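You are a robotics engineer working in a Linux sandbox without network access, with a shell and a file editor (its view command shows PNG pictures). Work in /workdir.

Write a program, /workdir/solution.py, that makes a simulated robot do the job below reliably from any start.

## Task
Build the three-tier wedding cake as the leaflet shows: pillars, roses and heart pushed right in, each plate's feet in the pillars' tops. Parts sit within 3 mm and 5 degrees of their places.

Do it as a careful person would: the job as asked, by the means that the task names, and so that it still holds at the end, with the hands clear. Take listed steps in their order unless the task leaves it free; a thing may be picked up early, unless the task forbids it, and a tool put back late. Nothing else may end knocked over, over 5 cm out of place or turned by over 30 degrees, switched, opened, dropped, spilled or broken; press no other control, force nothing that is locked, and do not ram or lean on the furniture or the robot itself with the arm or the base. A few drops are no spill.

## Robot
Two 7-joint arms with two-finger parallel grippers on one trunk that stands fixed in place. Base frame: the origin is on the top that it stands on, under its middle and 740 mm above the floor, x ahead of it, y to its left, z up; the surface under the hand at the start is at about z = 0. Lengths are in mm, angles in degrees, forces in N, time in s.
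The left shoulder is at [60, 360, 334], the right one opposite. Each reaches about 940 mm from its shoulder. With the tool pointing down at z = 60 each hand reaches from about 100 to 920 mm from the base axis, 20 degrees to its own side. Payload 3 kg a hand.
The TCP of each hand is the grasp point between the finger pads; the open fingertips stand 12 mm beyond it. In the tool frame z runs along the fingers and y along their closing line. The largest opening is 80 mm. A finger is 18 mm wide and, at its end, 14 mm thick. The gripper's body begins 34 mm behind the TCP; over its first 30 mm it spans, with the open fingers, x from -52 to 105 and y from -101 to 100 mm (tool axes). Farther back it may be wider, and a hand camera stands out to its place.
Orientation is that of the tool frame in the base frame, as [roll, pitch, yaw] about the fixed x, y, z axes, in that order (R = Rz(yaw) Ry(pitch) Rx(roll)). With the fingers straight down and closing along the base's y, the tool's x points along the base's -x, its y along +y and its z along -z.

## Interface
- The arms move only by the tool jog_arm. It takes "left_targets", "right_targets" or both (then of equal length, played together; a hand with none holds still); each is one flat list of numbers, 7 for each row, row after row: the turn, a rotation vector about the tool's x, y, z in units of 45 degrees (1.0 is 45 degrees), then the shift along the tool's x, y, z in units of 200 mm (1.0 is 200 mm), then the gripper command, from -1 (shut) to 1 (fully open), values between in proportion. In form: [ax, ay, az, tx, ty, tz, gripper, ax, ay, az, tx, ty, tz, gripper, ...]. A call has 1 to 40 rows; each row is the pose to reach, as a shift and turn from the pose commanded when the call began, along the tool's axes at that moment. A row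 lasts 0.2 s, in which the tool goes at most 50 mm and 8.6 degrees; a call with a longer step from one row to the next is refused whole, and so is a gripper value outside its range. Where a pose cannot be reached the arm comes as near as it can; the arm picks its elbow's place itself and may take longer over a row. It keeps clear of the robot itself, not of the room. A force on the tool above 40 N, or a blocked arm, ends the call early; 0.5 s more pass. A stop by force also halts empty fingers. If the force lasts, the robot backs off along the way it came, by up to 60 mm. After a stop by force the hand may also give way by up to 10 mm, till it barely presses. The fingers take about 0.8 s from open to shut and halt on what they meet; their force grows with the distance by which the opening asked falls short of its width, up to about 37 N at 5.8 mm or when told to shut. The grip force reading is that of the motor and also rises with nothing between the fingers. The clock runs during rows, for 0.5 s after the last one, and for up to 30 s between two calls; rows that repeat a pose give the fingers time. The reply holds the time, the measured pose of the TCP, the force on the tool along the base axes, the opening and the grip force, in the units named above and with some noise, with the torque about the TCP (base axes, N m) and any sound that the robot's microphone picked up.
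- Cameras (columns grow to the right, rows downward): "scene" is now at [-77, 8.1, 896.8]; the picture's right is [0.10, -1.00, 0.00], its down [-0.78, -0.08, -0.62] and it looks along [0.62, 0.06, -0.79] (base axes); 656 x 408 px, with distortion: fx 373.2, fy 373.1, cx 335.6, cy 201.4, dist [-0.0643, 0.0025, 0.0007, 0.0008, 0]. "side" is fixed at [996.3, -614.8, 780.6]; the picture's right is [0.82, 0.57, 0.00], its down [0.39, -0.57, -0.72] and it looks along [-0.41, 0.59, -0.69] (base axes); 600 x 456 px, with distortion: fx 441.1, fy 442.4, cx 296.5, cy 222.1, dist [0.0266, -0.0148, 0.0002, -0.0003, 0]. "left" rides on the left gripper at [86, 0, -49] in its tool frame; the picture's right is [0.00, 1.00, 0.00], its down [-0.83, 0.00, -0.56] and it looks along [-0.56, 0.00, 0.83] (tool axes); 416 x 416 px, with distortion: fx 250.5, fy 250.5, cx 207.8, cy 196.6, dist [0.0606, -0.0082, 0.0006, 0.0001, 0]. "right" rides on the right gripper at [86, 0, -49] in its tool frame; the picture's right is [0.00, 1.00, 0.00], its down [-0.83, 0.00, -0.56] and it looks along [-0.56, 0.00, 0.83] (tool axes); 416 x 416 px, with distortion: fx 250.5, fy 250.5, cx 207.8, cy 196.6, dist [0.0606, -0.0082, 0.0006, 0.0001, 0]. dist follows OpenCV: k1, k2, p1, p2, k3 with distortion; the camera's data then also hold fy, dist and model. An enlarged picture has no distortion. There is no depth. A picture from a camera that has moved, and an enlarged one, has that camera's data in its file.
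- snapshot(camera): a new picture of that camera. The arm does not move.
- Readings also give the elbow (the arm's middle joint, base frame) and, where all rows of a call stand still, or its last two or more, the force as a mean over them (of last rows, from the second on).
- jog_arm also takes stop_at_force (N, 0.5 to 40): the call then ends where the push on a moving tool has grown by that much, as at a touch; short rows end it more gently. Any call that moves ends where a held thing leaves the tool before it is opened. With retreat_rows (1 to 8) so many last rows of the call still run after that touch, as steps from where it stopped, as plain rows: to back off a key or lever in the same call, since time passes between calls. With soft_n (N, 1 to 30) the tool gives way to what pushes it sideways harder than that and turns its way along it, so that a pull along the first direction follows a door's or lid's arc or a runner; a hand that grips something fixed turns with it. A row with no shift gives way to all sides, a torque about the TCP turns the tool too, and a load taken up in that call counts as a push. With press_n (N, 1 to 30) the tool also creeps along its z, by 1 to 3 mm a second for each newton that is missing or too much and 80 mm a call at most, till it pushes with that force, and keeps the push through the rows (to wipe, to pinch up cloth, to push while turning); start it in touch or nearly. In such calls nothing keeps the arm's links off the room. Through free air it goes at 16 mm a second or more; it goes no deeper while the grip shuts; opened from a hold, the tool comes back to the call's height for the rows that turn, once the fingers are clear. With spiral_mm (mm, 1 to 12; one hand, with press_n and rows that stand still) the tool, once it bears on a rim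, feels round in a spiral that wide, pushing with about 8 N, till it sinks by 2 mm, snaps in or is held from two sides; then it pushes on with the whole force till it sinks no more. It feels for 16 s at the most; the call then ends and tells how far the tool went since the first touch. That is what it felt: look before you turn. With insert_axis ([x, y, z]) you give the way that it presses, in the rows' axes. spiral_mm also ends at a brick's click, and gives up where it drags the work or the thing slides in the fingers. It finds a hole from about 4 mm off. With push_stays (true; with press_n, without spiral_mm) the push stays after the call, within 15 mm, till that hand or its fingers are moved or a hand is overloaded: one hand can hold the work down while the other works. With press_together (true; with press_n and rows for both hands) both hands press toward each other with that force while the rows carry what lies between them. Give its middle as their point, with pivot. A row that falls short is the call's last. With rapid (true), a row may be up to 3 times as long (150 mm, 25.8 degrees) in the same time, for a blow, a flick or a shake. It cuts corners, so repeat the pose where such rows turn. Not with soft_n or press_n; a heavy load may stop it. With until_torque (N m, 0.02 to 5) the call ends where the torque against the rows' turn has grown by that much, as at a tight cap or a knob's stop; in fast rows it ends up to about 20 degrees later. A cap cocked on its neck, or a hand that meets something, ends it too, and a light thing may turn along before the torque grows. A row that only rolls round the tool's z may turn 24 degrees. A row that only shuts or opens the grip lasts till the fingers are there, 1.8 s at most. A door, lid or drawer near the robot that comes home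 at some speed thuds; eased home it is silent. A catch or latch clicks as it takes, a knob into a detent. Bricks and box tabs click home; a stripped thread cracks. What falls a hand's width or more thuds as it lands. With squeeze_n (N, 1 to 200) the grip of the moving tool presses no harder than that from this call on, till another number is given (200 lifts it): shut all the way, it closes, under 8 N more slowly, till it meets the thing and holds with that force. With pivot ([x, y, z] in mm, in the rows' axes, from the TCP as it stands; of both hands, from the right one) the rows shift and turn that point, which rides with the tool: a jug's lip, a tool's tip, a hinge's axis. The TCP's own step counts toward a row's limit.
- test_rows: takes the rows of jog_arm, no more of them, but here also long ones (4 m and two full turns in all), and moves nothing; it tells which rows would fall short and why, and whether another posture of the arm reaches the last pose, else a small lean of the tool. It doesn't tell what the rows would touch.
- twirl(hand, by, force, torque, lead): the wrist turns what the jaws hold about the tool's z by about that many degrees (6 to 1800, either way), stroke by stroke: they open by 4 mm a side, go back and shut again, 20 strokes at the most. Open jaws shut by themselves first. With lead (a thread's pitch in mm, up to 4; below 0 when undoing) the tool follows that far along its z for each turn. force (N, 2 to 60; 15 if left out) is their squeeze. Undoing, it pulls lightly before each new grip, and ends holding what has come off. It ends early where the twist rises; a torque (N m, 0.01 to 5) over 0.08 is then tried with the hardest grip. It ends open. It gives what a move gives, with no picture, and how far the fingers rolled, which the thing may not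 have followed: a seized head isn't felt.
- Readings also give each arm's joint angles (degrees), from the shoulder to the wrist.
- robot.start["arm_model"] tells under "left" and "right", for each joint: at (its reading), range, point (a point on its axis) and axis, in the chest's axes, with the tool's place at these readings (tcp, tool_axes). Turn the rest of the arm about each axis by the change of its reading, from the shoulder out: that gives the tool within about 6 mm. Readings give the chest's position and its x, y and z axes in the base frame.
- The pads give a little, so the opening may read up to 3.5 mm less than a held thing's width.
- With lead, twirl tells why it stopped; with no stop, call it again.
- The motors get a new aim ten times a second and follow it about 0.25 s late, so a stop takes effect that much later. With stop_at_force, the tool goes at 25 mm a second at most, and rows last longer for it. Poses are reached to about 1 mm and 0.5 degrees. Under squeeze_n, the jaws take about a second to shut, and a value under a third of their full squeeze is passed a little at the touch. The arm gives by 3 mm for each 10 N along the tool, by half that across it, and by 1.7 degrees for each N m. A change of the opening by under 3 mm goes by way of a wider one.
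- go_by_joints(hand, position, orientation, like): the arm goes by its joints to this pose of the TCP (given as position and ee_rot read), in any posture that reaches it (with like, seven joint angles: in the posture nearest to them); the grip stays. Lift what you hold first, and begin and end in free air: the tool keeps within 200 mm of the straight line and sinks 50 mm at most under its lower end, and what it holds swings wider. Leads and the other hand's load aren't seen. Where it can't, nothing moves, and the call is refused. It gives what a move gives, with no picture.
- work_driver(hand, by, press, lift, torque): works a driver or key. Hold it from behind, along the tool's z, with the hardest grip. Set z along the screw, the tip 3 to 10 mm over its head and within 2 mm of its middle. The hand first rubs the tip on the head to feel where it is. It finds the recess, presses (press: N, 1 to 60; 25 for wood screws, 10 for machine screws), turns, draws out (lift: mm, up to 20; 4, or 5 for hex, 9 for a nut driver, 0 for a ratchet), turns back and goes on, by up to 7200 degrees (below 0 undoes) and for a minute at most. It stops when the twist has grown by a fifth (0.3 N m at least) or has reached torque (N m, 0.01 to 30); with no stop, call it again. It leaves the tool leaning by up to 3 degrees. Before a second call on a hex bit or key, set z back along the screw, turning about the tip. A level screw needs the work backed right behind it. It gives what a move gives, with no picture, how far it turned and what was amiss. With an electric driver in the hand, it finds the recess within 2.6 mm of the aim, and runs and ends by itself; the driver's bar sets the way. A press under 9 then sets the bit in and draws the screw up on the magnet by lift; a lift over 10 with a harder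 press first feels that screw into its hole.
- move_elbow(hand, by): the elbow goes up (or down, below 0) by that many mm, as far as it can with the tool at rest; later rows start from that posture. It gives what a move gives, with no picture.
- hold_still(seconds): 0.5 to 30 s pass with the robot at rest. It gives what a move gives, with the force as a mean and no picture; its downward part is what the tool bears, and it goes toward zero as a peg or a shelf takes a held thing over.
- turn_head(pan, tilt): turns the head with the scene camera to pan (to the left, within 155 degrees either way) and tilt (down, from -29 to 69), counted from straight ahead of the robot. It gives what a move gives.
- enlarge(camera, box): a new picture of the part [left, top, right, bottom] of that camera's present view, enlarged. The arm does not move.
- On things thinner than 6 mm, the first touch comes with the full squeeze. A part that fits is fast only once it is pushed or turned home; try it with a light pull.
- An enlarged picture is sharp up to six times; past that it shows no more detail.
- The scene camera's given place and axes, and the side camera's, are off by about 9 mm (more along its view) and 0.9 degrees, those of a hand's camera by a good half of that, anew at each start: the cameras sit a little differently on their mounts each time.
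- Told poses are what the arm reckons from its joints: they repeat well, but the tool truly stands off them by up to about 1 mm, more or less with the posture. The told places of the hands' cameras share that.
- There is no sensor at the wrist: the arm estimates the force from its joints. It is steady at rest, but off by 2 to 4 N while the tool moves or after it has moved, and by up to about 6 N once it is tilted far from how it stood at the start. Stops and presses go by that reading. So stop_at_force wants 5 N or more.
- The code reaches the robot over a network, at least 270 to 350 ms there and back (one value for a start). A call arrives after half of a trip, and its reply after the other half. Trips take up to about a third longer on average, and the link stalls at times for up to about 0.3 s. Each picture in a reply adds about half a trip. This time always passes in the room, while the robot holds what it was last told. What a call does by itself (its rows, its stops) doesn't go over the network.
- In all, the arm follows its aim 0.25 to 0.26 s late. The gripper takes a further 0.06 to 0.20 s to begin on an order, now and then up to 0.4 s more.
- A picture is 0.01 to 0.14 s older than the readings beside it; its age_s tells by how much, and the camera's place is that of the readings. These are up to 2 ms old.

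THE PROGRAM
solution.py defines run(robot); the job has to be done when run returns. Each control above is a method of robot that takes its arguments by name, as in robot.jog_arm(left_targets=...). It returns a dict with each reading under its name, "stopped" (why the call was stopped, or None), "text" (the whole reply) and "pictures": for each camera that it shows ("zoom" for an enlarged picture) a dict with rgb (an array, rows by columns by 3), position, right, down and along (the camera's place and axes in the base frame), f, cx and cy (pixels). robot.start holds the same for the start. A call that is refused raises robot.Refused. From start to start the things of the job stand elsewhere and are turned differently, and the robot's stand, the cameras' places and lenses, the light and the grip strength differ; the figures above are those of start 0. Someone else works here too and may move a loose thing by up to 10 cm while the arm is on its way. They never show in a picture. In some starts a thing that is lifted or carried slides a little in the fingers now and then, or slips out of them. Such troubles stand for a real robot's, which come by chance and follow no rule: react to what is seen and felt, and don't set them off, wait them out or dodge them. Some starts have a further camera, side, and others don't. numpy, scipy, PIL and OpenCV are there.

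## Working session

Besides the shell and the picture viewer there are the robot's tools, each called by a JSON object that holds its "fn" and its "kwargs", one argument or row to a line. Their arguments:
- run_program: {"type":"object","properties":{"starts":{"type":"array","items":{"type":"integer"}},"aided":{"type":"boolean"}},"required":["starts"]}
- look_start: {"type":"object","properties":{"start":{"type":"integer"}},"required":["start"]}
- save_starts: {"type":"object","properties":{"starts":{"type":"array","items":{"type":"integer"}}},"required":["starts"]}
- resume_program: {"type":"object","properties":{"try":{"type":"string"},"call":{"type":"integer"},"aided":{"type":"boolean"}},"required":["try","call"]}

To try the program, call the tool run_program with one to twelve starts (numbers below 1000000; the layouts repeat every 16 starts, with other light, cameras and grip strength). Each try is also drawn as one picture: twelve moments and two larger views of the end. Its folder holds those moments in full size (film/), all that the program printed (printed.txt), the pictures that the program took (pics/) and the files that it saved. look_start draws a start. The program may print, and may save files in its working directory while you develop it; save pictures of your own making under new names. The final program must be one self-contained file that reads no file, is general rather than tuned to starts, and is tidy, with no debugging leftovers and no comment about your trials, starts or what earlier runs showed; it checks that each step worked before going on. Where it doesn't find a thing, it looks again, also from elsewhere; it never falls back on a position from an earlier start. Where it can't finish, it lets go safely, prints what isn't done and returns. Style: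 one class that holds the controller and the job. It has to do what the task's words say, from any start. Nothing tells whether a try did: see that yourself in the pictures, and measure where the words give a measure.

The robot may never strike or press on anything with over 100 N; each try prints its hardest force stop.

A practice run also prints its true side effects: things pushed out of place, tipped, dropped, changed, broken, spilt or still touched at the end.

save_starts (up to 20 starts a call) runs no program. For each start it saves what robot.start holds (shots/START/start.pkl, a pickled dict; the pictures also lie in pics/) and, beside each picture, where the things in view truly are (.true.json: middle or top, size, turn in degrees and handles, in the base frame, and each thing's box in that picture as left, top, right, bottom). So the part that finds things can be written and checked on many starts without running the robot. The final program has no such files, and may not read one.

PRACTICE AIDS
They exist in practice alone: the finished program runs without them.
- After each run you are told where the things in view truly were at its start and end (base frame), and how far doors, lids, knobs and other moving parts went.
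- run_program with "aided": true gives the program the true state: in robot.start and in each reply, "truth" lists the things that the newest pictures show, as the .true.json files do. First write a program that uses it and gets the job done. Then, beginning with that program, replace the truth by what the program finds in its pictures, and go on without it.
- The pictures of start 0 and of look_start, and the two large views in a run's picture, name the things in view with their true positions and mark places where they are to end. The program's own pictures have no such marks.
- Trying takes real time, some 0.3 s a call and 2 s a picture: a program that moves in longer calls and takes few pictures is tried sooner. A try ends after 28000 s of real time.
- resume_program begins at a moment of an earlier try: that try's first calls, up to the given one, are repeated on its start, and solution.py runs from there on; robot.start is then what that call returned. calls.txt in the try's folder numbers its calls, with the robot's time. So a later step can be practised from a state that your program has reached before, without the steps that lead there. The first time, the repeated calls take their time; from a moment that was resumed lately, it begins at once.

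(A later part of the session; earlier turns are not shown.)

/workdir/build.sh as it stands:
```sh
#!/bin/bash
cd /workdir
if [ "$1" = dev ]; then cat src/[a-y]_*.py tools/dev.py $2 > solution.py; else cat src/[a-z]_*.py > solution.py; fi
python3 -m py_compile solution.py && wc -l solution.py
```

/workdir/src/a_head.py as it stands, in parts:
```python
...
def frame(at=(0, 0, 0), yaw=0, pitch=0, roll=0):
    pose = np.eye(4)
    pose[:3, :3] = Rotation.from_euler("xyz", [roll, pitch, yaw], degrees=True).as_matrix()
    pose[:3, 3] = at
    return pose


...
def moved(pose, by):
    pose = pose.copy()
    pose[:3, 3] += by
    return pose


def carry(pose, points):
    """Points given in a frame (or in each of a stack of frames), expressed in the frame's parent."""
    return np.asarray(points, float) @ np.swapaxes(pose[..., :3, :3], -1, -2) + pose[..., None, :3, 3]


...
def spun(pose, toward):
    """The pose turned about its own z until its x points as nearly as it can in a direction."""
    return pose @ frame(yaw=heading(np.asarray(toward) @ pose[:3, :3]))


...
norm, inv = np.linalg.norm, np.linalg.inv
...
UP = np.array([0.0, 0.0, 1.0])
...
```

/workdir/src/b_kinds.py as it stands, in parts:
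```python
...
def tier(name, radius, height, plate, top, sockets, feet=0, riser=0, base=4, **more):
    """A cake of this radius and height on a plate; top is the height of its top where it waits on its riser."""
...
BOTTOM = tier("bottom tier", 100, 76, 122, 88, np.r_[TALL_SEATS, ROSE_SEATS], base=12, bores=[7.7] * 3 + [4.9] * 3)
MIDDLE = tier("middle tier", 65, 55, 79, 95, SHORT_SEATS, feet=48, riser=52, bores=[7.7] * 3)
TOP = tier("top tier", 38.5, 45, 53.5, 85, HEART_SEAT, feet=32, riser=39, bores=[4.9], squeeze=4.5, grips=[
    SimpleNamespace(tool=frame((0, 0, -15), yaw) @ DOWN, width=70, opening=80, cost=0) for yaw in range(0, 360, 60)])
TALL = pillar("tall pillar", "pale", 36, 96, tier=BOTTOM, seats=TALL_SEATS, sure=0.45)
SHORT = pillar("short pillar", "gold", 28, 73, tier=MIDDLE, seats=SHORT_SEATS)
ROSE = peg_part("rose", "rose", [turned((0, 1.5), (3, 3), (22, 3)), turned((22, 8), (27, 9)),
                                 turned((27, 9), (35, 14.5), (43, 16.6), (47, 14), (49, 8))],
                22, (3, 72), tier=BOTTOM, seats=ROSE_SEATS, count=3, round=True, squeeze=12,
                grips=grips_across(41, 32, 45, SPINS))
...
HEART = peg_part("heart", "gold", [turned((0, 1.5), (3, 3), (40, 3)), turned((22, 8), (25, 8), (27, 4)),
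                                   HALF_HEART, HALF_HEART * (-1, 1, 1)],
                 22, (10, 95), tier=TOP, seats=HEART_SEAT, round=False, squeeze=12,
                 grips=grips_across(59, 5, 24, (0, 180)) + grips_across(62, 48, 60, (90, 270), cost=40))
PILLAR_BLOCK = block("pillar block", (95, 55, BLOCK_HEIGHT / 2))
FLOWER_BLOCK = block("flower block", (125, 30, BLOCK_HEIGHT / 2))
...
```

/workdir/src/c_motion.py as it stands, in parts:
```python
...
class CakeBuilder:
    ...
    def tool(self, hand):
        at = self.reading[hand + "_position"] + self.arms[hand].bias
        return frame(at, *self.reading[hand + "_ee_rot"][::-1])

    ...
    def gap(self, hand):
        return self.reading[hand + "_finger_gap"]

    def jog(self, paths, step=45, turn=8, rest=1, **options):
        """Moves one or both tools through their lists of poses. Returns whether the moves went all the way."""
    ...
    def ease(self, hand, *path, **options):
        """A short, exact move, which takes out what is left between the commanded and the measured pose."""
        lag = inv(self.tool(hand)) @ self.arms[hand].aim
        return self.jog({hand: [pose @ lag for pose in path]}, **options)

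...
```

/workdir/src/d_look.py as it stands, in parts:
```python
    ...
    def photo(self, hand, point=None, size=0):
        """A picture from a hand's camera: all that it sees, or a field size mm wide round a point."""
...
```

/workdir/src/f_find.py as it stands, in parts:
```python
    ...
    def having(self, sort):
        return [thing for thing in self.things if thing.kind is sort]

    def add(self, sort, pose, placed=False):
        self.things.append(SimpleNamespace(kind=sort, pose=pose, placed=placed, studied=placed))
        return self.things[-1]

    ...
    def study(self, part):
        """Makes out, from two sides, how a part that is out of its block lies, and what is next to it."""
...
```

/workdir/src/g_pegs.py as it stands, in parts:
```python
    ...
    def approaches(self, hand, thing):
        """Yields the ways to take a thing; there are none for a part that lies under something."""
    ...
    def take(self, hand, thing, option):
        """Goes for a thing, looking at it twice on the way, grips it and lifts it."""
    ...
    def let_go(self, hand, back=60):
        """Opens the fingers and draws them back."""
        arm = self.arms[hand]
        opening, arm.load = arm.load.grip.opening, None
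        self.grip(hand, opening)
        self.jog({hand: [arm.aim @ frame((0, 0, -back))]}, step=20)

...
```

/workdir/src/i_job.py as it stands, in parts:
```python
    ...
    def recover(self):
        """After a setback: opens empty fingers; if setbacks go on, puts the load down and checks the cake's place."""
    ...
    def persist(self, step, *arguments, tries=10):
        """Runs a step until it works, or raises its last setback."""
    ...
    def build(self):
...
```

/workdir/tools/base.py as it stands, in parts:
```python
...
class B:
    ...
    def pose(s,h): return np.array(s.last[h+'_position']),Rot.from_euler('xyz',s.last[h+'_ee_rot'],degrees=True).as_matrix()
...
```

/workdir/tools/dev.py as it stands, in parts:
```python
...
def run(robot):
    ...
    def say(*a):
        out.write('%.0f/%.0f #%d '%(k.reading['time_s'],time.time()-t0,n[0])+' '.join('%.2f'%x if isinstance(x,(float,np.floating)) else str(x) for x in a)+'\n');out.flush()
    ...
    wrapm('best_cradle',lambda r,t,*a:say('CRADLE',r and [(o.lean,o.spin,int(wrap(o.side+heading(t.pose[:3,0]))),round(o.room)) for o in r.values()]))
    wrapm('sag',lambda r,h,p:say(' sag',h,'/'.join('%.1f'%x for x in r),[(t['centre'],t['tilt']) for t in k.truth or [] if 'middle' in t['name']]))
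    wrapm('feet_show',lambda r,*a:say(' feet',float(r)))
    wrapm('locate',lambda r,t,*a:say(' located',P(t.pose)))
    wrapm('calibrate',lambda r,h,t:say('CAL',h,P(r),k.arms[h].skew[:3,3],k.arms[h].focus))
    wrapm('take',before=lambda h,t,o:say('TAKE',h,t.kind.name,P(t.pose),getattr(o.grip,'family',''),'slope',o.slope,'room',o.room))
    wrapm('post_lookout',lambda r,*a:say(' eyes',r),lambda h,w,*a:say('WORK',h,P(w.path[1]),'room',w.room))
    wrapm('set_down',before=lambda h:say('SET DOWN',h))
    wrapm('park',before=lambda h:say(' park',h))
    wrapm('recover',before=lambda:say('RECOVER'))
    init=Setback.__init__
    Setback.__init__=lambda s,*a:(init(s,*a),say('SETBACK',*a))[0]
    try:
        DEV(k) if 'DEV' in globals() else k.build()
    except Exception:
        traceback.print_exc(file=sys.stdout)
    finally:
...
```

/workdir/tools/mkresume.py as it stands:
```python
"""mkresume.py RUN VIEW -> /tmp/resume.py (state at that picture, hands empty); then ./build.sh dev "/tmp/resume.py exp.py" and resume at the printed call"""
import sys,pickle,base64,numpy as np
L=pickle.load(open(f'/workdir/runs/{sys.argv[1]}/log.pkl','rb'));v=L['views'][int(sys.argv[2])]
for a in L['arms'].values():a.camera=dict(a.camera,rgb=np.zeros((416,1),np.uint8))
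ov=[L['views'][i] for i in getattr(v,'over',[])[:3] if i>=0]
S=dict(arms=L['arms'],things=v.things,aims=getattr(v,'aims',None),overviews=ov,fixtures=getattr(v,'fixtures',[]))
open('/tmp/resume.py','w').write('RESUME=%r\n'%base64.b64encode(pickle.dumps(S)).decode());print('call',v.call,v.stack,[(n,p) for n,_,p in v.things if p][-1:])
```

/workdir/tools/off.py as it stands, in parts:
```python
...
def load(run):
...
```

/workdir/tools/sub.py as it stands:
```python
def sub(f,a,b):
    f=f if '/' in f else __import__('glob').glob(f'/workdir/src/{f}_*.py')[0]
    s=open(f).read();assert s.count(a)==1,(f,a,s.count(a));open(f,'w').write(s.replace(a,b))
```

{"fn": "run_program", "kwargs": {
  "starts": [212,215,217,219,220,221],
  "aided": true
}}

```text
start 212: the program ran to its end; ended at 806 s after 389 calls; force stops 0; side effects: none; picture: runs/023_start212/film.png
truly, at the start (base frame, mm): middle cake tier middle [519.0, 349.0, 62.0], turned 124.0 degrees; top cake tier middle [578.0, -197.0, 57.0], turned 90.0 degrees; heart topper middle [701.0, 541.0, 60.0], turned 98.0 degrees; tall white pillar middle [738.0, -289.0, 13.0], turned 91.0 degrees; short gold pillar middle [787.0, -323.0, 37.0], turned 114.0 degrees; sugar rose middle [727.0, 351.0, 47.0], turned 98.0 degrees; tall white pillar middle [727.0, -162.0, 56.0], turned 103.0 degrees; short gold pillar middle [785.0, -149.0, 53.0], turned 103.0 degrees; sugar rose middle [719.0, 414.0, 47.0], turned 98.0 degrees; tall white pillar middle [713.0, -101.0, 56.0], turned 103.0 degrees; short gold pillar middle [772.0, -88.0, 53.0], turned 103.0 degrees; sugar rose middle [710.0, 478.0, 47.0], turned 98.0 degrees; bottom cake tier middle [615.0, 100.0, 44.0], turned 90.0 degrees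; wide wooden riser middle [519.0, 349.0, 18.0], turned 124.0 degrees; narrow wooden riser middle [578.0, -197.0, 18.0], turned 90.0 degrees; wedding cake leaflet middle [362.0, -259.0, 133.0], turned 91.0 degrees
truly, at the end (base frame, mm): middle cake tier middle [615.0, 101.0, 174.0], turned 90.0 degrees; top cake tier middle [615.0, 101.0, 273.0], turned 89.0 degrees; heart topper middle [615.0, 100.0, 317.0], turned 89.0 degrees; tall white pillar middle [567.0, 100.0, 100.0], turned -56.0 degrees; short gold pillar middle [583.0, 101.0, 216.0], turned 116.0 degrees; sugar rose middle [694.0, 100.0, 91.0], turned 83.0 degrees; tall white pillar middle [639.0, 59.0, 100.0], turned 118.0 degrees; short gold pillar middle [630.0, 73.0, 216.0], turned 147.0 degrees; sugar rose middle [575.0, 168.0, 91.0], turned 68.0 degrees; tall white pillar middle [639.0, 142.0, 100.0], turned 118.0 degrees; short gold pillar middle [631.0, 129.0, 216.0], turned 132.0 degrees; sugar rose middle [575.0, 32.0, 91.0], turned 53.0 degrees; wedding cake leaflet middle [362.0, -259.0, 133.0], turned 91.0 degrees
Setback: the right hand met something on its way
The cake is built.

start 215: the program ran to its end; ended at 702 s after 350 calls; force stops 0; side effects: none; picture: runs/023_start215/film.png
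truly, at the start (base frame, mm): middle cake tier middle [485.0, 344.0, 62.0], turned 117.0 degrees; top cake tier middle [562.0, -177.0, 57.0], turned 74.0 degrees; heart topper middle [717.0, 446.0, 60.0], turned 109.0 degrees; tall white pillar middle [730.0, -338.0, 56.0], turned 104.0 degrees; short gold pillar middle [788.0, -323.0, 53.0], turned 104.0 degrees; sugar rose middle [779.0, 264.0, 47.0], turned 109.0 degrees; tall white pillar middle [715.0, -277.0, 56.0], turned 104.0 degrees; short gold pillar middle [773.0, -262.0, 53.0], turned 104.0 degrees; sugar rose middle [758.0, 325.0, 47.0], turned 109.0 degrees; tall white pillar middle [699.0, -216.0, 56.0], turned 104.0 degrees; short gold pillar middle [735.0, -102.0, 37.0], turned -166.0 degrees; sugar rose middle [738.0, 385.0, 47.0], turned 109.0 degrees; wedding cake leaflet middle [319.0, -296.0, 133.0], turned 90.0 degrees; narrow wooden riser middle [562.0, -177.0, 18.0], turned 74.0 degrees; bottom cake tier middle [615.0, 50.0, 44.0], turned 90.0 degrees; pillar block middle [744.0, -269.0, 22.0], turned 104.0 degrees
truly, at the end (base frame, mm): middle cake tier middle [615.0, 50.0, 174.0], turned 92.0 degrees; top cake tier middle [615.0, 50.0, 273.0], turned 91.0 degrees; heart topper middle [615.0, 50.0, 317.0], turned 91.0 degrees; tall white pillar middle [567.0, 50.0, 100.0], turned 135.0 degrees; short gold pillar middle [631.0, 23.0, 216.0], turned 138.0 degrees; sugar rose middle [576.0, 118.0, 91.0], turned 93.0 degrees; tall white pillar middle [638.0, 92.0, 100.0], turned 134.0 degrees; short gold pillar middle [630.0, 78.0, 216.0], turned 135.0 degrees; sugar rose middle [576.0, -19.0, 91.0], turned 79.0 degrees; tall white pillar middle [639.0, 9.0, 100.0], turned 119.0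 degrees; short gold pillar middle [583.0, 49.0, 216.0], turned -88.0 degrees; sugar rose middle [694.0, 50.0, 91.0], turned 79.0 degrees; wedding cake leaflet middle [319.0, -296.0, 133.0], turned 90.0 degrees
The cake is built.

start 217: the program ran to its end; ended at 643 s after 331 calls; force stops 0; side effects: none; picture: runs/023_start217/film.png
truly, at the start (base frame, mm): middle cake tier middle [456.0, 402.0, 62.0], turned 83.0 degrees; top cake tier middle [542.0, -102.0, 57.0], turned 93.0 degrees; heart topper middle [773.0, 517.0, 60.0], turned 73.0 degrees; tall white pillar middle [668.0, -250.0, 56.0], turned 93.0 degrees; short gold pillar middle [728.0, -247.0, 53.0], turned 93.0 degrees; sugar rose middle [717.0, 334.0, 47.0], turned 73.0 degrees; tall white pillar middle [664.0, -187.0, 56.0], turned 93.0 degrees; short gold pillar middle [724.0, -184.0, 53.0], turned 93.0 degrees; sugar rose middle [735.0, 395.0, 47.0], turned 73.0 degrees; tall white pillar middle [661.0, -124.0, 56.0], turned 93.0 degrees; short gold pillar middle [721.0, -121.0, 53.0], turned 93.0 degrees; sugar rose middle [754.0, 456.0, 47.0], turned 73.0 degrees; bottom cake tier middle [615.0, 150.0, 44.0], turned 90.0 degrees; pillar block middle [694.0, -186.0, 22.0], turned 93.0 degrees; narrow wooden riser middle [542.0, -102.0, 18.0], turned 93.0 degrees; wedding cake leaflet middle [353.0, -82.0, 133.0], turned 96.0 degrees
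truly, at the end (base frame, mm): middle cake tier middle [615.0, 150.0, 174.0], turned 89.0 degrees; top cake tier middle [615.0, 150.0, 273.0], turned 88.0 degrees; heart topper middle [615.0, 150.0, 317.0], turned 87.0 degrees; tall white pillar middle [639.0, 191.0, 100.0], turned 123.0 degrees; short gold pillar middle [632.0, 177.0, 216.0], turned 120.0 degrees; sugar rose middle [694.0, 150.0, 91.0], turned 73.0 degrees; tall white pillar middle [567.0, 151.0, 100.0], turned 123.0 degrees; short gold pillar middle [583.0, 151.0, 216.0], turned 76.0 degrees; sugar rose middle [576.0, 82.0, 91.0], turned 43.0 degrees; tall white pillar middle [639.0, 108.0, 100.0], turned 108.0 degrees; short gold pillar middle [629.0, 122.0, 216.0], turned 106.0 degrees; sugar rose middle [576.0, 218.0, 91.0], turned 44.0 degrees; wide wooden riser middle [456.0, 402.0, 18.0], turned 83.0 degrees
The cake is built.

start 219: the program ran to its end; ended at 641 s after 335 calls; force stops 0; side effects: none; picture: runs/023_start219/film.png
truly, at the start (base frame, mm): middle cake tier middle [516.0, 309.0, 62.0], turned 68.0 degrees; top cake tier middle [560.0, -247.0, 57.0], turned 82.0 degrees; heart topper middle [755.0, 444.0, 60.0], turned 83.0 degrees; tall white pillar middle [662.0, -324.0, 56.0], turned 90.0 degrees; short gold pillar middle [722.0, -324.0, 53.0], turned 90.0 degrees; sugar rose middle [733.0, 253.0, 47.0], turned 83.0 degrees; tall white pillar middle [662.0, -261.0, 56.0], turned 90.0 degrees; short gold pillar middle [722.0, -261.0, 53.0], turned 90.0 degrees; sugar rose middle [740.0, 317.0, 47.0], turned 83.0 degrees; tall white pillar middle [662.0, -198.0, 56.0], turned 90.0 degrees; short gold pillar middle [722.0, -198.0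, 53.0], turned 90.0 degrees; sugar rose middle [747.0, 380.0, 47.0], turned 83.0 degrees; bottom cake tier middle [615.0, 50.0, 44.0], turned 90.0 degrees; wedding cake leaflet middle [308.0, -213.0, 133.0], turned 101.0 degrees; narrow wooden riser middle [560.0, -247.0, 18.0], turned 82.0 degrees; pillar block middle [692.0, -261.0, 22.0], turned 90.0 degrees
truly, at the end (base frame, mm): middle cake tier middle [615.0, 50.0, 174.0], turned 91.0 degrees; top cake tier middle [615.0, 50.0, 273.0], turned 91.0 degrees; heart topper middle [615.0, 49.0, 317.0], turned 91.0 degrees; tall white pillar middle [640.0, 8.0, 100.0], turned 119.0 degrees; short gold pillar middle [630.0, 78.0, 216.0], turned 121.0 degrees; sugar rose middle [694.0, 51.0, 91.0], turned 68.0 degrees; tall white pillar middle [639.0, 92.0, 100.0], turned 119.0 degrees; short gold pillar middle [631.0, 22.0, 216.0], turned 107.0 degrees; sugar rose middle [576.0, -19.0, 91.0], turned 54.0 degrees; tall white pillar middle [567.0, 50.0, 100.0], turned 120.0 degrees; short gold pillar middle [584.0, 49.0, 216.0], turned 92.0 degrees; sugar rose middle [576.0, 118.0, 91.0], turned 54.0 degrees
The cake is built.

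start 220: the program ran to its end; ended at 354 s after 181 calls; force stops 0; side effects: none; picture: runs/023_start220/film.png
truly, at the start (base frame, mm): middle cake tier middle [521.0, 245.0, 62.0], turned 89.0 degrees; top cake tier middle [577.0, -228.0, 57.0], turned 105.0 degrees; heart topper middle [736.0, 381.0, 60.0], turned 103.0 degrees; tall white pillar middle [689.0, -334.0, 56.0], turned 87.0 degrees; short gold pillar middle [721.0, -384.0, 37.0], turned -70.0 degrees; sugar rose middle [779.0, 194.0, 47.0], turned 103.0 degrees; tall white pillar middle [693.0, -271.0, 56.0], turned 87.0 degrees; short gold pillar middle [753.0, -275.0, 53.0], turned 87.0 degrees; sugar rose middle [764.0, 256.0, 47.0], turned 103.0 degrees; tall white pillar middle [697.0, -208.0, 56.0], turned 87.0 degrees; short gold pillar middle [757.0, -212.0, 53.0], turned 87.0 degrees; sugar rose middle [750.0, 319.0, 47.0], turned 103.0 degrees; wide wooden riser middle [521.0, 245.0, 18.0], turned 89.0 degrees; flower block middle [757.0, 288.0, 22.0], turned 103.0 degrees; bottom cake tier middle [615.0, 0.0, 44.0], turned 90.0 degrees; wedding cake leaflet middle [345.0, -254.0, 133.0], turned 96.0 degrees
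truly, at the end (base frame, mm): middle cake tier middle [521.0, 245.0, 62.0], turned 89.0 degrees; top cake tier middle [577.0, -228.0, 57.0], turned 105.0 degrees; heart topper middle [736.0, 381.0, 60.0], turned 103.0 degrees; tall white pillar middle [639.0, -42.0, 100.0], turned 117.0 degrees; short gold pillar middle [721.0, -384.0, 37.0], turned -70.0 degrees; sugar rose middle [575.0, 68.0, 91.0], turned 88.0 degrees; tall white pillar middle [639.0, 41.0, 100.0], turned 117.0 degrees; short gold pillar middle [753.0, -275.0, 53.0], turned 87.0 degrees; sugar rose middle [694.0, 0.0, 91.0], turned 88.0 degrees; tall white pillar middle [567.0, 0.0, 100.0], turned 102.0 degrees; short gold pillar middle [757.0, -212.0, 53.0], turned 87.0 degrees; sugar rose middle [575.0, -68.0, 91.0], turned 73.0 degrees; bottom cake tier middle [615.0, 0.0, 44.0], turned 90.0 degrees; wide wooden riser middle [521.0, 245.0, 18.0], turned 89.0 degrees; narrow wooden riser middle [577.0, -228.0, 18.0], turned 105.0 degrees; wedding cake leaflet middle [345.0, -254.0, 133.0], turned 96.0 degrees
Traceback (most recent call last):
  File "solution.py", line 1759, in run
    DEV(k) if 'DEV' in globals() else k.build()
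                                      ~~~~~~~^^
  File "solution.py", line 1682, in build
    self.persist(step, sort)
    ~~~~~~~~~~~~^^^^^^^^^^^^
  File "solution.py", line 1653, in persist
    return step(*arguments)
  File "solution.py", line 1509, in mount_middle
    tier = self.waiting_tier(sort)
  File "solution.py", line 1452, in waiting_tier
    self.locate(tier, *[stance[2, 3] for stance in sort.stances])
    ~~~~~~~~~~~^^^^^^^^^^^^^^^^^^^^^^^^^^^^^^^^^^^^^^^^^^^^^^^^^^
  File "solution.py", line 1711, in g
    r=f(*a,**kw)
  File "solution.py", line 1412, in locate
    views.append(self.look(hand, tier.pose[:3, 3], 2.6 * sort.plate, (34, 45, 25), (260, 330), tier, yaws=yaws))
                 ~~~~~~~~~^^^^^^^^^^^^^^^^^^^^^^^^^^^^^^^^^^^^^^^^^^^^^^^^^^^^^^^^^^^^^^^^^^^^^^^^^^^^^^^^^^^^^
  File "solution.py", line 640, in look
    self.go(hand, option)
    ~~~~~~~^^^^^^^^^^^^^^
  File "solution.py", line 572, in go
    self.park(OTHER[hand])
    ~~~~~~~~~^^^^^^^^^^^^^
  File "solution.py", line 1711, in g
    r=f(*a,**kw)
  File "solution.py", line 564, in park
    self.travel(hand, self.parking(hand), next(self.postures(hand, self.parking(hand))), first)
    ~~~~~~~~~~~^^^^^^^^^^^^^^^^^^^^^^^^^^^^^^^^^^^^^^^^^^^^^^^^^^^^^^^^^^^^^^^^^^^^^^^^^^^^^^^^
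  File "solution.py", line 537, in travel
    self.park(other, first=False)
    ~~~~~~~~~^^^^^^^^^^^^^^^^^^^^
  File "solution.py", line 1710, in g
    if before:before(*a,**kw)
              ~~~~~~^^^^^^^^^
TypeError: run.<locals>.<lambda>() got an unexpected keyword argument 'first'

start 221: the program ran to its end; ended at 651 s after 333 calls; force stops 0; side effects: none; picture: runs/023_start221/film.png
truly, at the start (base frame, mm): middle cake tier middle [458.0, 263.0, 62.0], turned 60.0 degrees; top cake tier middle [575.0, -278.0, 57.0], turned 100.0 degrees; heart topper middle [732.0, 401.0, 60.0], turned 90.0 degrees; tall white pillar middle [699.0, -313.0, 56.0], turned 73.0 degrees; short gold pillar middle [757.0, -330.0, 53.0], turned 73.0 degrees; sugar rose middle [732.0, 209.0, 47.0], turned 90.0 degrees; tall white pillar middle [718.0, -252.0, 56.0], turned 73.0 degrees; short gold pillar middle [775.0, -270.0, 53.0], turned 73.0 degrees; sugar rose middle [732.0, 273.0, 47.0], turned 90.0 degrees; tall white pillar middle [736.0, -192.0, 56.0], turned 73.0 degrees; short gold pillar middle [793.0, -210.0, 53.0], turned 73.0 degrees; sugar rose middle [732.0, 337.0, 47.0], turned 90.0 degrees; bottom cake tier middle [615.0, 0.0, 44.0], turned 90.0 degrees; wedding cake leaflet middle [335.0, -253.0, 133.0], turned 100.0 degrees; narrow wooden riser middle [575.0, -278.0, 18.0], turned 100.0 degrees; wide wooden riser middle [458.0, 263.0, 18.0], turned 60.0 degrees
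truly, at the end (base frame, mm): middle cake tier middle [615.0, 0.0, 174.0], turned 89.0 degrees; top cake tier middle [616.0, 0.0, 273.0], turned 89.0 degrees; heart topper middle [616.0, 0.0, 317.0], turned 89.0 degrees; tall white pillar middle [639.0, 41.0, 100.0], turned 118.0 degrees; short gold pillar middle [632.0, 27.0, 216.0], turned 103.0 degrees; sugar rose middle [575.0, 69.0, 91.0], turned 75.0 degrees; tall white pillar middle [639.0, -42.0, 100.0], turned 103.0 degrees; short gold pillar middle [631.0, -27.0, 216.0], turned 86.0 degrees; sugar rose middle [575.0, -68.0, 91.0], turned 60.0 degrees; tall white pillar middle [567.0, 1.0, 100.0], turned 103.0 degrees; short gold pillar middle [583.0, 1.0, 216.0], turned 71.0 degrees; sugar rose middle [694.0, 0.0, 91.0], turned 75.0 degrees; wedding cake leaflet middle [335.0, -253.0, 133.0], turned 100.0 degrees
The cake is built.
```

```bash
cd /workdir && export PYTHONPATH=$PYTHONPATH:tools; sed -i "s/wrapm('park',before=lambda h:/wrapm('park',before=lambda h,**kw:/" tools/dev.py; n=$(grep -n 'met something' runs/023_start212/trace.txt | head -1 | cut -d: -f1); sed -n "$((n-9)),$((n+3))p" runs/023_start212/trace.txt | grep -v 'photo\|offset' | cut -c1-260; grep -h 'CRADLE\| sag' runs/023*/trace.txt | cut -d' ' -f3- | sed 's/\[(\[.*//' | tr '\n' ' ' | sed 's/CRADLE/\nCRADLE/g; s/ sag//g; s/  */ /g'
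```

```text
312/496 #167   . jog r 3 [ 757.1 -276.8   76.8] t170.1 y-89.0 lag [0.78 0.35] F [ 0.9 -0.9  0.2] gap 70.60 0.10 
312/498 #168  fit 67 refit tall pillar [74, 75] q 0.95 [ 690.4 -289.5   14.9] t91.3 y0.9 d [ 0.  -0.2 -0. ] a1.1
314/499 #169   . jog r 2 [ 757.2 -281.7   52.5] t170.0 y-89.4 lag [0.49 0.38] F [ 0.7 -0.7  0.3] gap 70.60 0.10 
316/502 #170   . jog r 7 [ 756.7 -285.    32.5] t169.5 y-88.9 lag [0.52 0.28] F [ 1.4 -0.4  1.1] gap 70.60 0.10 
318/505 #171   . jog r 4 [ 756.7 -285.    32.6] t169.5 y-88.9 lag [0.43 0.28] F [ 1.4 -0.2  1. ] gap 59.50 11.20 
322/510 #172   . jog r 3 [ 756.4 -284.8   94.1] t169.5 y-88.9 lag [0.45 0.28] F [ 0.1  0.1 -3. ] gap 59.50 11.50 
322/510 #172 SET DOWN right
324/516 #173   . jog r 27 [ 755.2 -289.1  172.2] t169.9 y-91.2 lag [175.39 101.71] F [ 0.7 -0.9  0.3] gap 43.00 0.20 STOP stopped in row 4 (right hand): the held thing left the tool; the commanded pose is now the measured one
326/517 #174 SETBACK the right hand met something on its way
326/517 #174 RECOVER
328/518 #175   . jog r 1 [ 755.3 -288.8  171.7] t170.1 y-91.1 lag [0.14 0.  ] F [ 0.7 -0.5  0.5] gap 71.40 0.00 
329/520 #176   . jog r 2 [ 755.3 -288.8  171.7] t170.1 y-91.1 lag [0.14 0.  ] F [ 0.7 -0.6  0.7] gap 71.40 0.10 

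CRADLE [(30, 180, 45, 12), (30, 0, -134, 11)] right 0.8/1.0/0.8 right 2.2/2.8/3.0 right -0.2/-0.2/-0.2 
CRADLE [(30, 0, 92, 12), (30, 0, -87, 10)] left 1.5/1.5/1.5 right 1.0/1.0/1.0 left 1.8/2.0/2.0 right 0.2/0.2/0.2 left -0.2/-0.2/-0.2 right -0.5/-0.5/-0.5 
CRADLE [(27, 0, 46, 12), (27, 0, -133, 12)] left 1.5/1.8/1.5 right 2.0/2.2/2.0 left 2.2/2.5/2.5 right 1.8/2.0/1.8 left -0.2/-0.2/-0.2 right -0.2/-0.2/-0.2 
CRADLE [(30, 0, 43, 12), (30, 0, -136, 12)] left 1.2/1.5/1.2 right 0.5/0.5/0.5 left 1.0/1.2/1.5 right 0.8/0.8/0.2 left -0.2/-0.2/0.0 right 0.0/0.0/0.0 
CRADLE [(30, 0, 23, 12), (30, 0, -156, 11)] left 1.2/1.5/1.2 right 1.2/1.5/1.5 left -0.8/-0.5/-0.8 right 0.2/0.5/0.2 left -1.2/-1.0/-1.2 right -0.5/-0.5/-0.5 
```

```bash
cd /workdir && export PYTHONPATH=$PYTHONPATH:tools && python3 tools/mkresume.py 023_start212 74; grep -n 'TAKE' runs/023_start212/trace.txt | sed -n 6,8p | cut -c1-130; cat > /tmp/x.py <<'E'
def DEV(k):
    k.survey=lambda:None
    G=[g for g in TALL.grips if g.cost==110];base=[g.tool.copy() for g in G];TALL.grips=G;h='right'
    k.jog({h:[moved(k.arms[h].aim,40*UP)]})
    for d in (1.5,2.5,0,3.5,1.5,2.5,0):
        for g,b in zip(G,base):g.tool=b@frame((0,0,d))
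        part=[t for t in k.having(TALL) if not t.placed][0]
        try:
            o=next(k.approaches(h,part));k.take(h,part,o);a=k.arms[h].aim
            def show(tag):
                k.photo(h,k.tool(h)[:3,3],120);t=min([t for t in k.truth if 'white' in t['name']],key=lambda t:norm(t['centre']-k.tool(h)[:3,3]))
                print(d,tag,'slope %.0f'%o.slope,'gap',k.gap(h),carry(inv(k.tool(h)),[t['centre']])[0].round(1),t['tilt'])
            show('up')
            ok=k.jog({h:[moved(a,-44*UP),a,moved(a,44*UP),a,moved(a,-44*UP),moved(a,(-44,0,-44)),moved(a,-44*UP)]*3});show('shaken %s'%ok)
            if ok:k.ease(h,moved(a,-60*UP),step=3,stop_at_force=6)
            k.let_go(h);p=k.add(TALL,part.pose);k.study(p)
        except Setback as e:
            print(d,e);k.recover();k.study(k.add(TALL,part.pose))
E
./build.sh dev "/tmp/resume.py /tmp/x.py"
```

```text
call 166 ['mount_part', 'fetch', 'shift', 'take'] [('tall pillar', True)]
298:303/487 #164 TAKE right tall pillar [ 690.  -289.3   14.9] t90.7 y0.7 None slope 10.03 room 8.70
336:351/555 #186 TAKE right tall pillar [ 672.2 -308.6   16.7] t91.9 y-13.3 None slope 13.07 room 7.05
364:388/611 #203 TAKE right tall pillar [ 628.9 -329.4   15.6] t92.5 y-102.0 (62, 8, 17.5) slope 30.51 room 10
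1782 solution.py
```

{"fn": "resume_program", "kwargs": {
  "try": "023_start212",
  "call": 166,
  "aided": true
}}

```text
start 212: the program ran to its end; ended at 553 s after 128 calls; force stops 0; side effects: none; picture: runs/024_start212/film.png
truly, at the start (base frame, mm): middle cake tier middle [519.0, 349.0, 62.0], turned 124.0 degrees; top cake tier middle [578.0, -197.0, 57.0], turned 90.0 degrees; heart topper middle [701.0, 541.0, 60.0], turned 98.0 degrees; tall white pillar middle [738.0, -289.0, 13.0], turned 91.0 degrees; short gold pillar middle [787.0, -323.0, 37.0], turned 114.0 degrees; sugar rose middle [727.0, 351.0, 47.0], turned 98.0 degrees; tall white pillar middle [727.0, -162.0, 56.0], turned 103.0 degrees; short gold pillar middle [785.0, -149.0, 53.0], turned 103.0 degrees; sugar rose middle [719.0, 414.0, 47.0], turned 98.0 degrees; tall white pillar middle [713.0, -101.0, 56.0], turned 103.0 degrees; short gold pillar middle [772.0, -88.0, 53.0], turned 103.0 degrees; sugar rose middle [710.0, 478.0, 47.0], turned 98.0 degrees; bottom cake tier middle [615.0, 100.0, 44.0], turned 90.0 degrees; wide wooden riser middle [519.0, 349.0, 18.0], turned 124.0 degrees; narrow wooden riser middle [578.0, -197.0, 18.0], turned 90.0 degrees; wedding cake leaflet middle [362.0, -259.0, 133.0], turned 91.0 degrees
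truly, at the end (base frame, mm): middle cake tier middle [519.0, 349.0, 62.0], turned 124.0 degrees; top cake tier middle [578.0, -197.0, 57.0], turned 90.0 degrees; heart topper middle [702.0, 542.0, 60.0], turned 98.0 degrees; tall white pillar middle [747.0, -293.0, 13.0], turned 88.0 degrees; short gold pillar middle [729.0, -365.0, 13.0], turned 162.0 degrees; sugar rose middle [694.0, 100.0, 91.0], turned 83.0 degrees; tall white pillar middle [639.0, 59.0, 100.0], turned 118.0 degrees; short gold pillar middle [785.0, -149.0, 53.0], turned 103.0 degrees; sugar rose middle [576.0, 168.0, 91.0], turned 68.0 degrees; tall white pillar middle [639.0, 141.0, 100.0], turned 118.0 degrees; short gold pillar middle [772.0, -88.0, 53.0], turned 103.0 degrees; sugar rose middle [575.0, 31.0, 91.0], turned 53.0 degrees; pillar block middle [756.0, -156.0, 22.0], turned 103.0 degrees; narrow wooden riser middle [578.0, -197.0, 18.0], turned 90.0 degrees; bottom cake tier middle [615.0, 100.0, 44.0], turned 90.0 degrees; flower block middle [715.0, 447.0, 22.0], turned 98.0 degrees
1.5 up slope 10 gap 59.5 [-0.1 19.  18.9] 91
1.5 shaken False slope 10 gap 18.5 [-10.5  12.9 116.7] 92
2.5 up slope 15 gap 59.7 [-0.  18.6 18.1] 92
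2.5 shaken True slope 15 gap 59.7 [-0.2 18.7 18.2] 92
0 up slope 15 gap 59.5 [-0.3 18.4 20.5] 92
0 shaken True slope 15 gap 59.5 [ 0.1 18.4 20.1] 92
3.5 up slope 15 gap 59.8 [ 0.1 18.7 17.7] 91
3.5 shaken True slope 15 gap 59.7 [-0.3 19.1 18.5] 93
1.5 up slope 15 gap 59.5 [-1.2 18.5 19.5] 92
1.5 shaken True slope 15 gap 59.5 [-1.2 18.3 19.5] 92
2.5 up slope 15 gap 59.7 [-0.  18.3 18.1] 92
2.5 shaken True slope 15 gap 59.7 [-0.2 18.5 18. ] 92
0 up slope 15 gap 59.3 [-0.2 17.9 21.8] 92
0 shaken True slope 15 gap 59.3 [ 0.1 18.4 21.8] 92
```

```bash
cd /workdir; grep -v photo runs/024_start212/trace.txt | sed -n 1,14p | cut -c1-230; grep -c STOP runs/024_start212/trace.txt; grep TAKE runs/024_start212/trace.txt | cut -c1-110
```

```text
312/3 #1   . jog r 2 [ 757.  -277.2  192.9] t170.1 y-89.0 lag [0.5  0.19] F [ 0.5 -0.4  1. ] gap 70.60 0.10 
312/3 #1 TAKE right tall pillar [ 690.  -289.3   14.9] t90.7 y0.7 None slope 10.03 room 8.45
313/4 #2   . jog r 2 [ 756.6 -277.5  150.3] t170.0 y-89.0 lag [0.8  0.15] F [ 1.1 -1.1  0.2] gap 70.60 0.00 
313/5 #3  fit 0 refit tall pillar [0] q 0.95 [ 690.2 -289.5   14.9] t90.7 y0.9 d [ 0.3 -0.3  0. ] a0.2
315/7 #4   . jog r 3 [ 757.  -277.9   76.7] t170.0 y-89.0 lag [0.51 0.11] F [ 1.5 -0.4 -0.3] gap 70.60 0.10 
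315/8 #5  fit 1 refit tall pillar [0, 1] q 0.95 [ 690.2 -289.5   14.6] t91.3 y1.0 d [-0.  -0.  -0.3] a0.9
317/10 #6   . jog r 2 [ 757.2 -281.2   50.1] t169.9 y-88.9 lag [0.77 0.13] F [ 1.5  0.6 -0.5] gap 70.60 0.00 
319/12 #7   . jog r 6 [ 756.3 -285.2   31. ] t169.9 y-88.9 lag [0.54 0.24] F [ 2.2 -0.1  0.1] gap 70.60 0.00 
322/15 #8   . jog r 4 [ 756.5 -285.    31.3] t169.9 y-88.9 lag [0.59 0.08] F [ 1.6  0.4 -0.8] gap 59.50 12.00 
325/21 #9   . jog r 3 [ 756.4 -285.5   92.1] t169.9 y-88.9 lag [0.46 0.08] F [ 0.5 -0.4 -1.2] gap 59.50 12.20 
329/27 #11   . jog r 22 [ 757.7 -285.9  128.2] t170.2 y-88.7 lag [79.76  0.36] F [ 1.4  0.  -0.9] gap 42.50 0.00 STOP stopped in row 12 (right hand): the held thing left the tool; the commanded pose is now the measured one
332/32 #14   . jog r 1 [ 758.1 -285.3  129.6] t170.3 y-88.8 lag [0.14 0.  ] F [0.9 0.5 1.3] gap 70.60 0.00 
334/34 #15   . jog r 5 [ 758.5 -275.4  189.1] t170.3 y-88.8 lag [0.31 0.  ] F [ 1.7 -0.4 -1.5] gap 70.60 0.00 
334/34 #15 ADD tall pillar [ 690.2 -289.5   14.6] t91.3 y1.0 
2
312/3 #1 TAKE right tall pillar [ 690.  -289.3   14.9] t90.7 y0.7 None slope 10.03 room 8.45
340/42 #19 TAKE right tall pillar [ 695.9 -295.4   15.5] t91.7 y1.1 None slope 15.10 room 7.00
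375/90 #37 TAKE right tall pillar [ 696.5 -295.6   16.2] t92.2 y1.2 None slope 15.15 room 7.69
410/137 #55 TAKE right tall pillar [ 696.4 -294.6   15.6] t92.0 y0.8 None slope 15.13 room 7.15
447/188 #74 TAKE right tall pillar [ 696.9 -296.    15.5] t91.8 y1.1 None slope 15.11 room 6.78
482/232 #92 TAKE right tall pillar [ 697.9 -293.5   16.2] t92.2 y0.1 None slope 15.15 room 7.57
517/282 #110 TAKE right tall pillar [ 698.4 -293.1   16.2] t92.2 y-0.0 None slope 15.16 room 8.47
```

```bash
cd /workdir && export PYTHONPATH=$PYTHONPATH:tools && python3 - <<'E'
from sub import sub
sub('b',"frame((0, 0, -19.5))","frame((0, 0, -18))")
sub('c',"(0, 170, 240, 320, 400, 480)","(190, 250, 320, 400, 480)")
sub('c',"hand met something on its way","hand was stopped on its way")
sub('h','''        """Where a tier belongs: on the pillars of the tier below, turned as that is."""
        post = TALL if sort is MIDDLE else SHORT
        return moved(self.having(post.tier)[0].pose, (post.height - post.peg + sort.height) * UP)''','''        """Where a tier belongs: on the pillars of the tier below, turned between that and the bottom tier."""
        post = TALL if sort is MIDDLE else SHORT
        below, bottom = self.having(post.tier)[0].pose, self.having(BOTTOM)[0].pose
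        return moved(spun(below, (below + bottom)[:3, 0]), (post.height - post.peg + sort.height) * UP)''')
sub('h','''does not sit on its pillars")
''','''does not sit on its pillars")
        if sort is TOP:
            tier.pose = spun(tier.pose, self.having(BOTTOM)[0].pose[:3, 0])
''')
E
python3 - <<'E'
import pickle
L=pickle.load(open('/workdir/runs/023_start219/log.pkl','rb'));print([(i,v.call) for i,v in enumerate(L['views']) if 'take' in v.stack][:2])
E
```

```text
[(30, 55), (31, 57)]
```

```bash
cd /workdir && export PYTHONPATH=$PYTHONPATH:tools && python3 tools/mkresume.py 023_start219 30; cat > /tmp/x.py <<'E'
def DEV(k):
    def fake(sorts,by,turn=0):
        T=[t for t in k.things if any(t.kind is s for s in sorts) and not t.placed] if sorts else [t for t in k.things if t.placed]
        c=frame(T[0].pose[:3,3]);m=moved(c@frame(yaw=turn),(*by,0))@inv(c)
        for t in T:t.pose=m@t.pose
        k.say('FAKE',[s.name for s in sorts])
    done=set();persist=k.persist
    def p(step,*a,**kw):
        n=sum(t.placed for t in k.things)
        if a and not isinstance(a[0],str) and n not in done:
            done.add(n)
            if n==1:fake([FLOWER_BLOCK,ROSE,HEART],(15,62),8)
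            if n==3:fake([],(-25,-30),20)
            if n==4:fake([PILLAR_BLOCK,TALL,SHORT],(40,-60),-10)
            if n==7:fake([MIDDLE],(-50,50))
            if n==9:fake([],(20,30),-10)
            if n==11:fake([TOP],(-20,-70))
            if n==12:fake([HEART],(-6,7),20)
        return persist(step,*a,**kw)
    k.persist=p;k.build()
E
./build.sh dev "/tmp/resume.py /tmp/x.py"
```

```text
call 55 ['persist', 'mount_part', 'fetch', 'take'] [('bottom tier', True)]
1787 solution.py
```

{"fn": "resume_program", "kwargs": {
  "try": "023_start219",
  "call": 55,
  "aided": true
}}

```text
start 219: the program ran to its end; ended at 819 s after 359 calls; force stops 0; side effects: none; picture: runs/025_start219/film.png
truly, at the start (base frame, mm): middle cake tier middle [516.0, 309.0, 62.0], turned 68.0 degrees; top cake tier middle [560.0, -247.0, 57.0], turned 82.0 degrees; heart topper middle [755.0, 444.0, 60.0], turned 83.0 degrees; tall white pillar middle [662.0, -324.0, 56.0], turned 90.0 degrees; short gold pillar middle [722.0, -324.0, 53.0], turned 90.0 degrees; sugar rose middle [733.0, 253.0, 47.0], turned 83.0 degrees; tall white pillar middle [662.0, -261.0, 56.0], turned 90.0 degrees; short gold pillar middle [722.0, -261.0, 53.0], turned 90.0 degrees; sugar rose middle [740.0, 317.0, 47.0], turned 83.0 degrees; tall white pillar middle [662.0, -198.0, 56.0], turned 90.0 degrees; short gold pillar middle [722.0, -198.0, 53.0], turned 90.0 degrees; sugar rose middle [747.0, 380.0, 47.0], turned 83.0 degrees; bottom cake tier middle [615.0, 50.0, 44.0], turned 90.0 degrees; wedding cake leaflet middle [308.0, -213.0, 133.0], turned 101.0 degrees; narrow wooden riser middle [560.0, -247.0, 18.0], turned 82.0 degrees; pillar block middle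 [692.0, -261.0, 22.0], turned 90.0 degrees
truly, at the end (base frame, mm): middle cake tier middle [614.0, 49.0, 174.0], turned 90.0 degrees; top cake tier middle [614.0, 48.0, 273.0], turned 91.0 degrees; heart topper middle [614.0, 48.0, 317.0], turned 88.0 degrees; tall white pillar middle [639.0, 91.0, 100.0], turned 120.0 degrees; short gold pillar middle [630.0, 77.0, 216.0], turned 120.0 degrees; sugar rose middle [576.0, -18.0, 91.0], turned 53.0 degrees; tall white pillar middle [639.0, 8.0, 100.0], turned 119.0 degrees; short gold pillar middle [630.0, 21.0, 216.0], turned 95.0 degrees; sugar rose middle [694.0, 51.0, 91.0], turned 69.0 degrees; tall white pillar middle [567.0, 49.0, 100.0], turned 105.0 degrees; short gold pillar middle [583.0, 48.0, 216.0], turned 72.0 degrees; sugar rose middle [575.0, 118.0, 91.0], turned 91.0 degrees
Setback: the rose is no longer where it was
Setback: the holes in the bottom tier were not seen
Setback: the tall pillar is no longer where it was
Setback: the holes in the middle tier were not seen
Setback: the holes in the middle tier were not seen
Setback: the heart is no longer where it was
The cake is built.
```

```bash
cd /workdir; grep 'FAKE\|SETBACK\|CAKE\|ADD\|STOP\|located\|find_cake\|TAKE\| measure' runs/025_start219/trace.txt | cut -c1-135 | sed 's/np.int64//' | grep -v 'placed'
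```

```text
101/0 #0 FAKE ['flower block', 'rose', 'heart']
101/3 #0 TAKE left rose [761.5 314.   22. ] t0.0 y8.0 (0, 3.6, 32) slope 0.00 room 9.30
107/10 #3 SETBACK the rose is no longer where it was
120/29 #9 ADD flower block [743.1 347.6  22. ] t0.0 y83.1 
120/30 #10 ADD rose [741.1 315.7  22. ] t0.0 y0.0 
120/31 #11 ADD rose [732.2 252.   22. ] t0.0 y0.0 
120/34 #13 ADD heart [755.8 442.5  22. ] t0.0 y83.4 
126/40 #16 ADD short pillar [ 723.4 -198.1   16. ] t0.0 y0.0 
126/41 #16 TAKE left rose [741.1 315.7  22. ] t0.0 y0.0 (0, 3.6, 32) slope 0.00 room 9.30
166/104 #38 TAKE left rose [732.2 252.   22. ] t0.0 y0.0 (0, 3.6, 32) slope 0.00 room 9.30
199/162 #60 FAKE []
199/163 #60 TAKE left rose [760.1 378.1  22. ] t0.0 y8.0 (0, 3.6, 32) slope 0.00 room 9.30
236/224 #77   photo 30 right ['pictures', 'find_cake', 'look']
236/224 #77  fit 36 find_cake bottom tier [30] q 0.61 [615.1  48.   88. ] t0.0 y-160.2 d [2.5 0.6 0. ] a0.0
236/224 #77 CAKE [615.1  48.   88. ] t0.0 y-179.7
236/224 #77 SETBACK the holes in the bottom tier were not seen
261/271 #90 FAKE ['pillar block', 'tall pillar', 'short pillar']
261/273 #90 TAKE right tall pillar [ 703.3 -315.7    8. ] t0.0 y-10.0 (0, 3.6, 17.5) slope 0.00 room 10
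268/281 #92 SETBACK the tall pillar is no longer where it was
278/296 #96 ADD pillar block [ 692.8 -261.    22. ] t0.0 y89.8 
278/298 #97 ADD short pillar [ 722.9 -324.5   16. ] t0.0 y0.0 
278/299 #98 ADD short pillar [ 723.1 -261.4   16. ] t0.0 y0.0 
278/302 #99 ADD tall pillar [ 662.8 -324.3    8. ] t0.0 y0.0 
278/303 #100 ADD tall pillar [ 663.  -261.2    8. ] t0.0 y0.0 
278/304 #101 ADD tall pillar [ 663.3 -198.1    8. ] t0.0 y0.0 
310/337 #113 ADD short pillar [ 722.9 -193.9   28. ] t0.0 y0.0 
310/340 #113 TAKE right tall pillar [ 662.8 -324.3    8. ] t0.0 y0.0 (0, 3.6, 17.5) slope 0.00 room 10
355/389 #134 TAKE right tall pillar [ 663.  -261.2    8. ] t0.0 y0.0 (0, 3.6, 17.5) slope 0.00 room 10
389/430 #155 TAKE right tall pillar [ 663.3 -198.1    8. ] t0.0 y0.0 (0, 3.6, 17.5) slope 0.00 room 10
422/468 #176 FAKE ['middle tier']
446/488 #183  measure right None
446/488 #183  measure right [516.3 308.   96. ] t4.0 y39.5
446/488 #183  measure left [516.1 309.   96. ] t4.0 y36.3
446/488 #183  located [516.7 308.6  95.2] t0.0 y157.8
513/576 #208 ADD middle tier [615.1  48.  207. ] t0.0 y-179.7 
527/589 #215  measure right [615.5  48.9 207. ] t0.0 y-59.1
527/589 #215  measure left [615.4  49.2 207. ] t0.0 y-59.6
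527/589 #215  measure right [615.5  48.9 207. ] t0.0 y-59.1
527/589 #215  measure left [615.4  49.2 207. ] t0.0 y-59.6
527/589 #215  located [615.4  49.1 207. ] t0.0 y-179.4
527/592 #215 TAKE right short pillar [ 722.9 -324.5   16. ] t0.0 y0.0 (0, 3.6, 17.5) slope 0.00 room 10
567/645 #236 FAKE []
567/648 #236 TAKE right short pillar [ 723.1 -261.4   16. ] t0.0 y0.0 (0, 3.6, 17.5) slope 0.00 room 10
603/701 #252   photo 99 left ['pictures', 'find_cake', 'look']
603/701 #252  fit 98 find_cake bottom tier [99] q 0.35 [615.   53.3  88. ] t0.0 y170.3 d [-22.  -0.   0.] a0.0
603/701 #252 CAKE [635.1  78.   88. ] t0.0 y170.3
603/701 #252 SETBACK the holes in the middle tier were not seen
624/734 #259   photo 102 left ['pictures', 'find_cake', 'look']
624/734 #259  fit 99 find_cake bottom tier [102] q 0.39 [613.5  48.7  88. ] t0.0 y170.3 d [ 1.1 -2.7  0. ] a0.0
624/734 #259 CAKE [613.5  48.7  88. ] t0.0 y177.3
624/734 #259 SETBACK the holes in the middle tier were not seen
646/781 #274 TAKE right short pillar [ 722.9 -193.9   28. ] t0.0 y0.0 (0, 3.6, 17.5) slope 0.00 room 10
682/844 #296 FAKE ['top tier']
706/871 #304  measure left None
706/871 #304  measure left [ 560.5 -247.6   85.4] t0.3 y-128.0
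706/871 #304  measure right [ 560.3 -247.6   85.5] t0.3 y-126.0
706/871 #304  located [ 560.7 -247.6   85. ] t0.0 y173.0
706/871 #304 TAKE right top tier [ 560.7 -247.6   85. ] t0.0 y173.0  slope 0.00 room 10
742/935 #324 ADD top tier [613.8  49.8 301. ] t0.0 y177.5 
752/947 #329  measure right [614.2  48.5 301. ] t0.0 y180.0
752/947 #329  measure left [614.1  48.5 301. ] t0.0 y-179.0
752/947 #329  measure right [614.2  48.5 301. ] t0.0 y180.0
752/947 #329  measure left [614.1  48.5 301. ] t0.0 y-179.0
752/947 #329  located [614.1  48.5 301. ] t0.0 y-179.5
752/947 #329 FAKE ['heart']
752/947 #329 TAKE left heart [749.8 449.5  22. ] t0.0 y103.4 (0, 3.6, 5) slope 0.00 room 10
757/953 #331 SETBACK the heart is no longer where it was
773/973 #337 ADD heart [755.9 443.1  22. ] t0.0 y83.4 
773/974 #337 TAKE left heart [755.9 443.1  22. ] t0.0 y83.4 (0, 3.6, 5) slope 0.00 room 10
```

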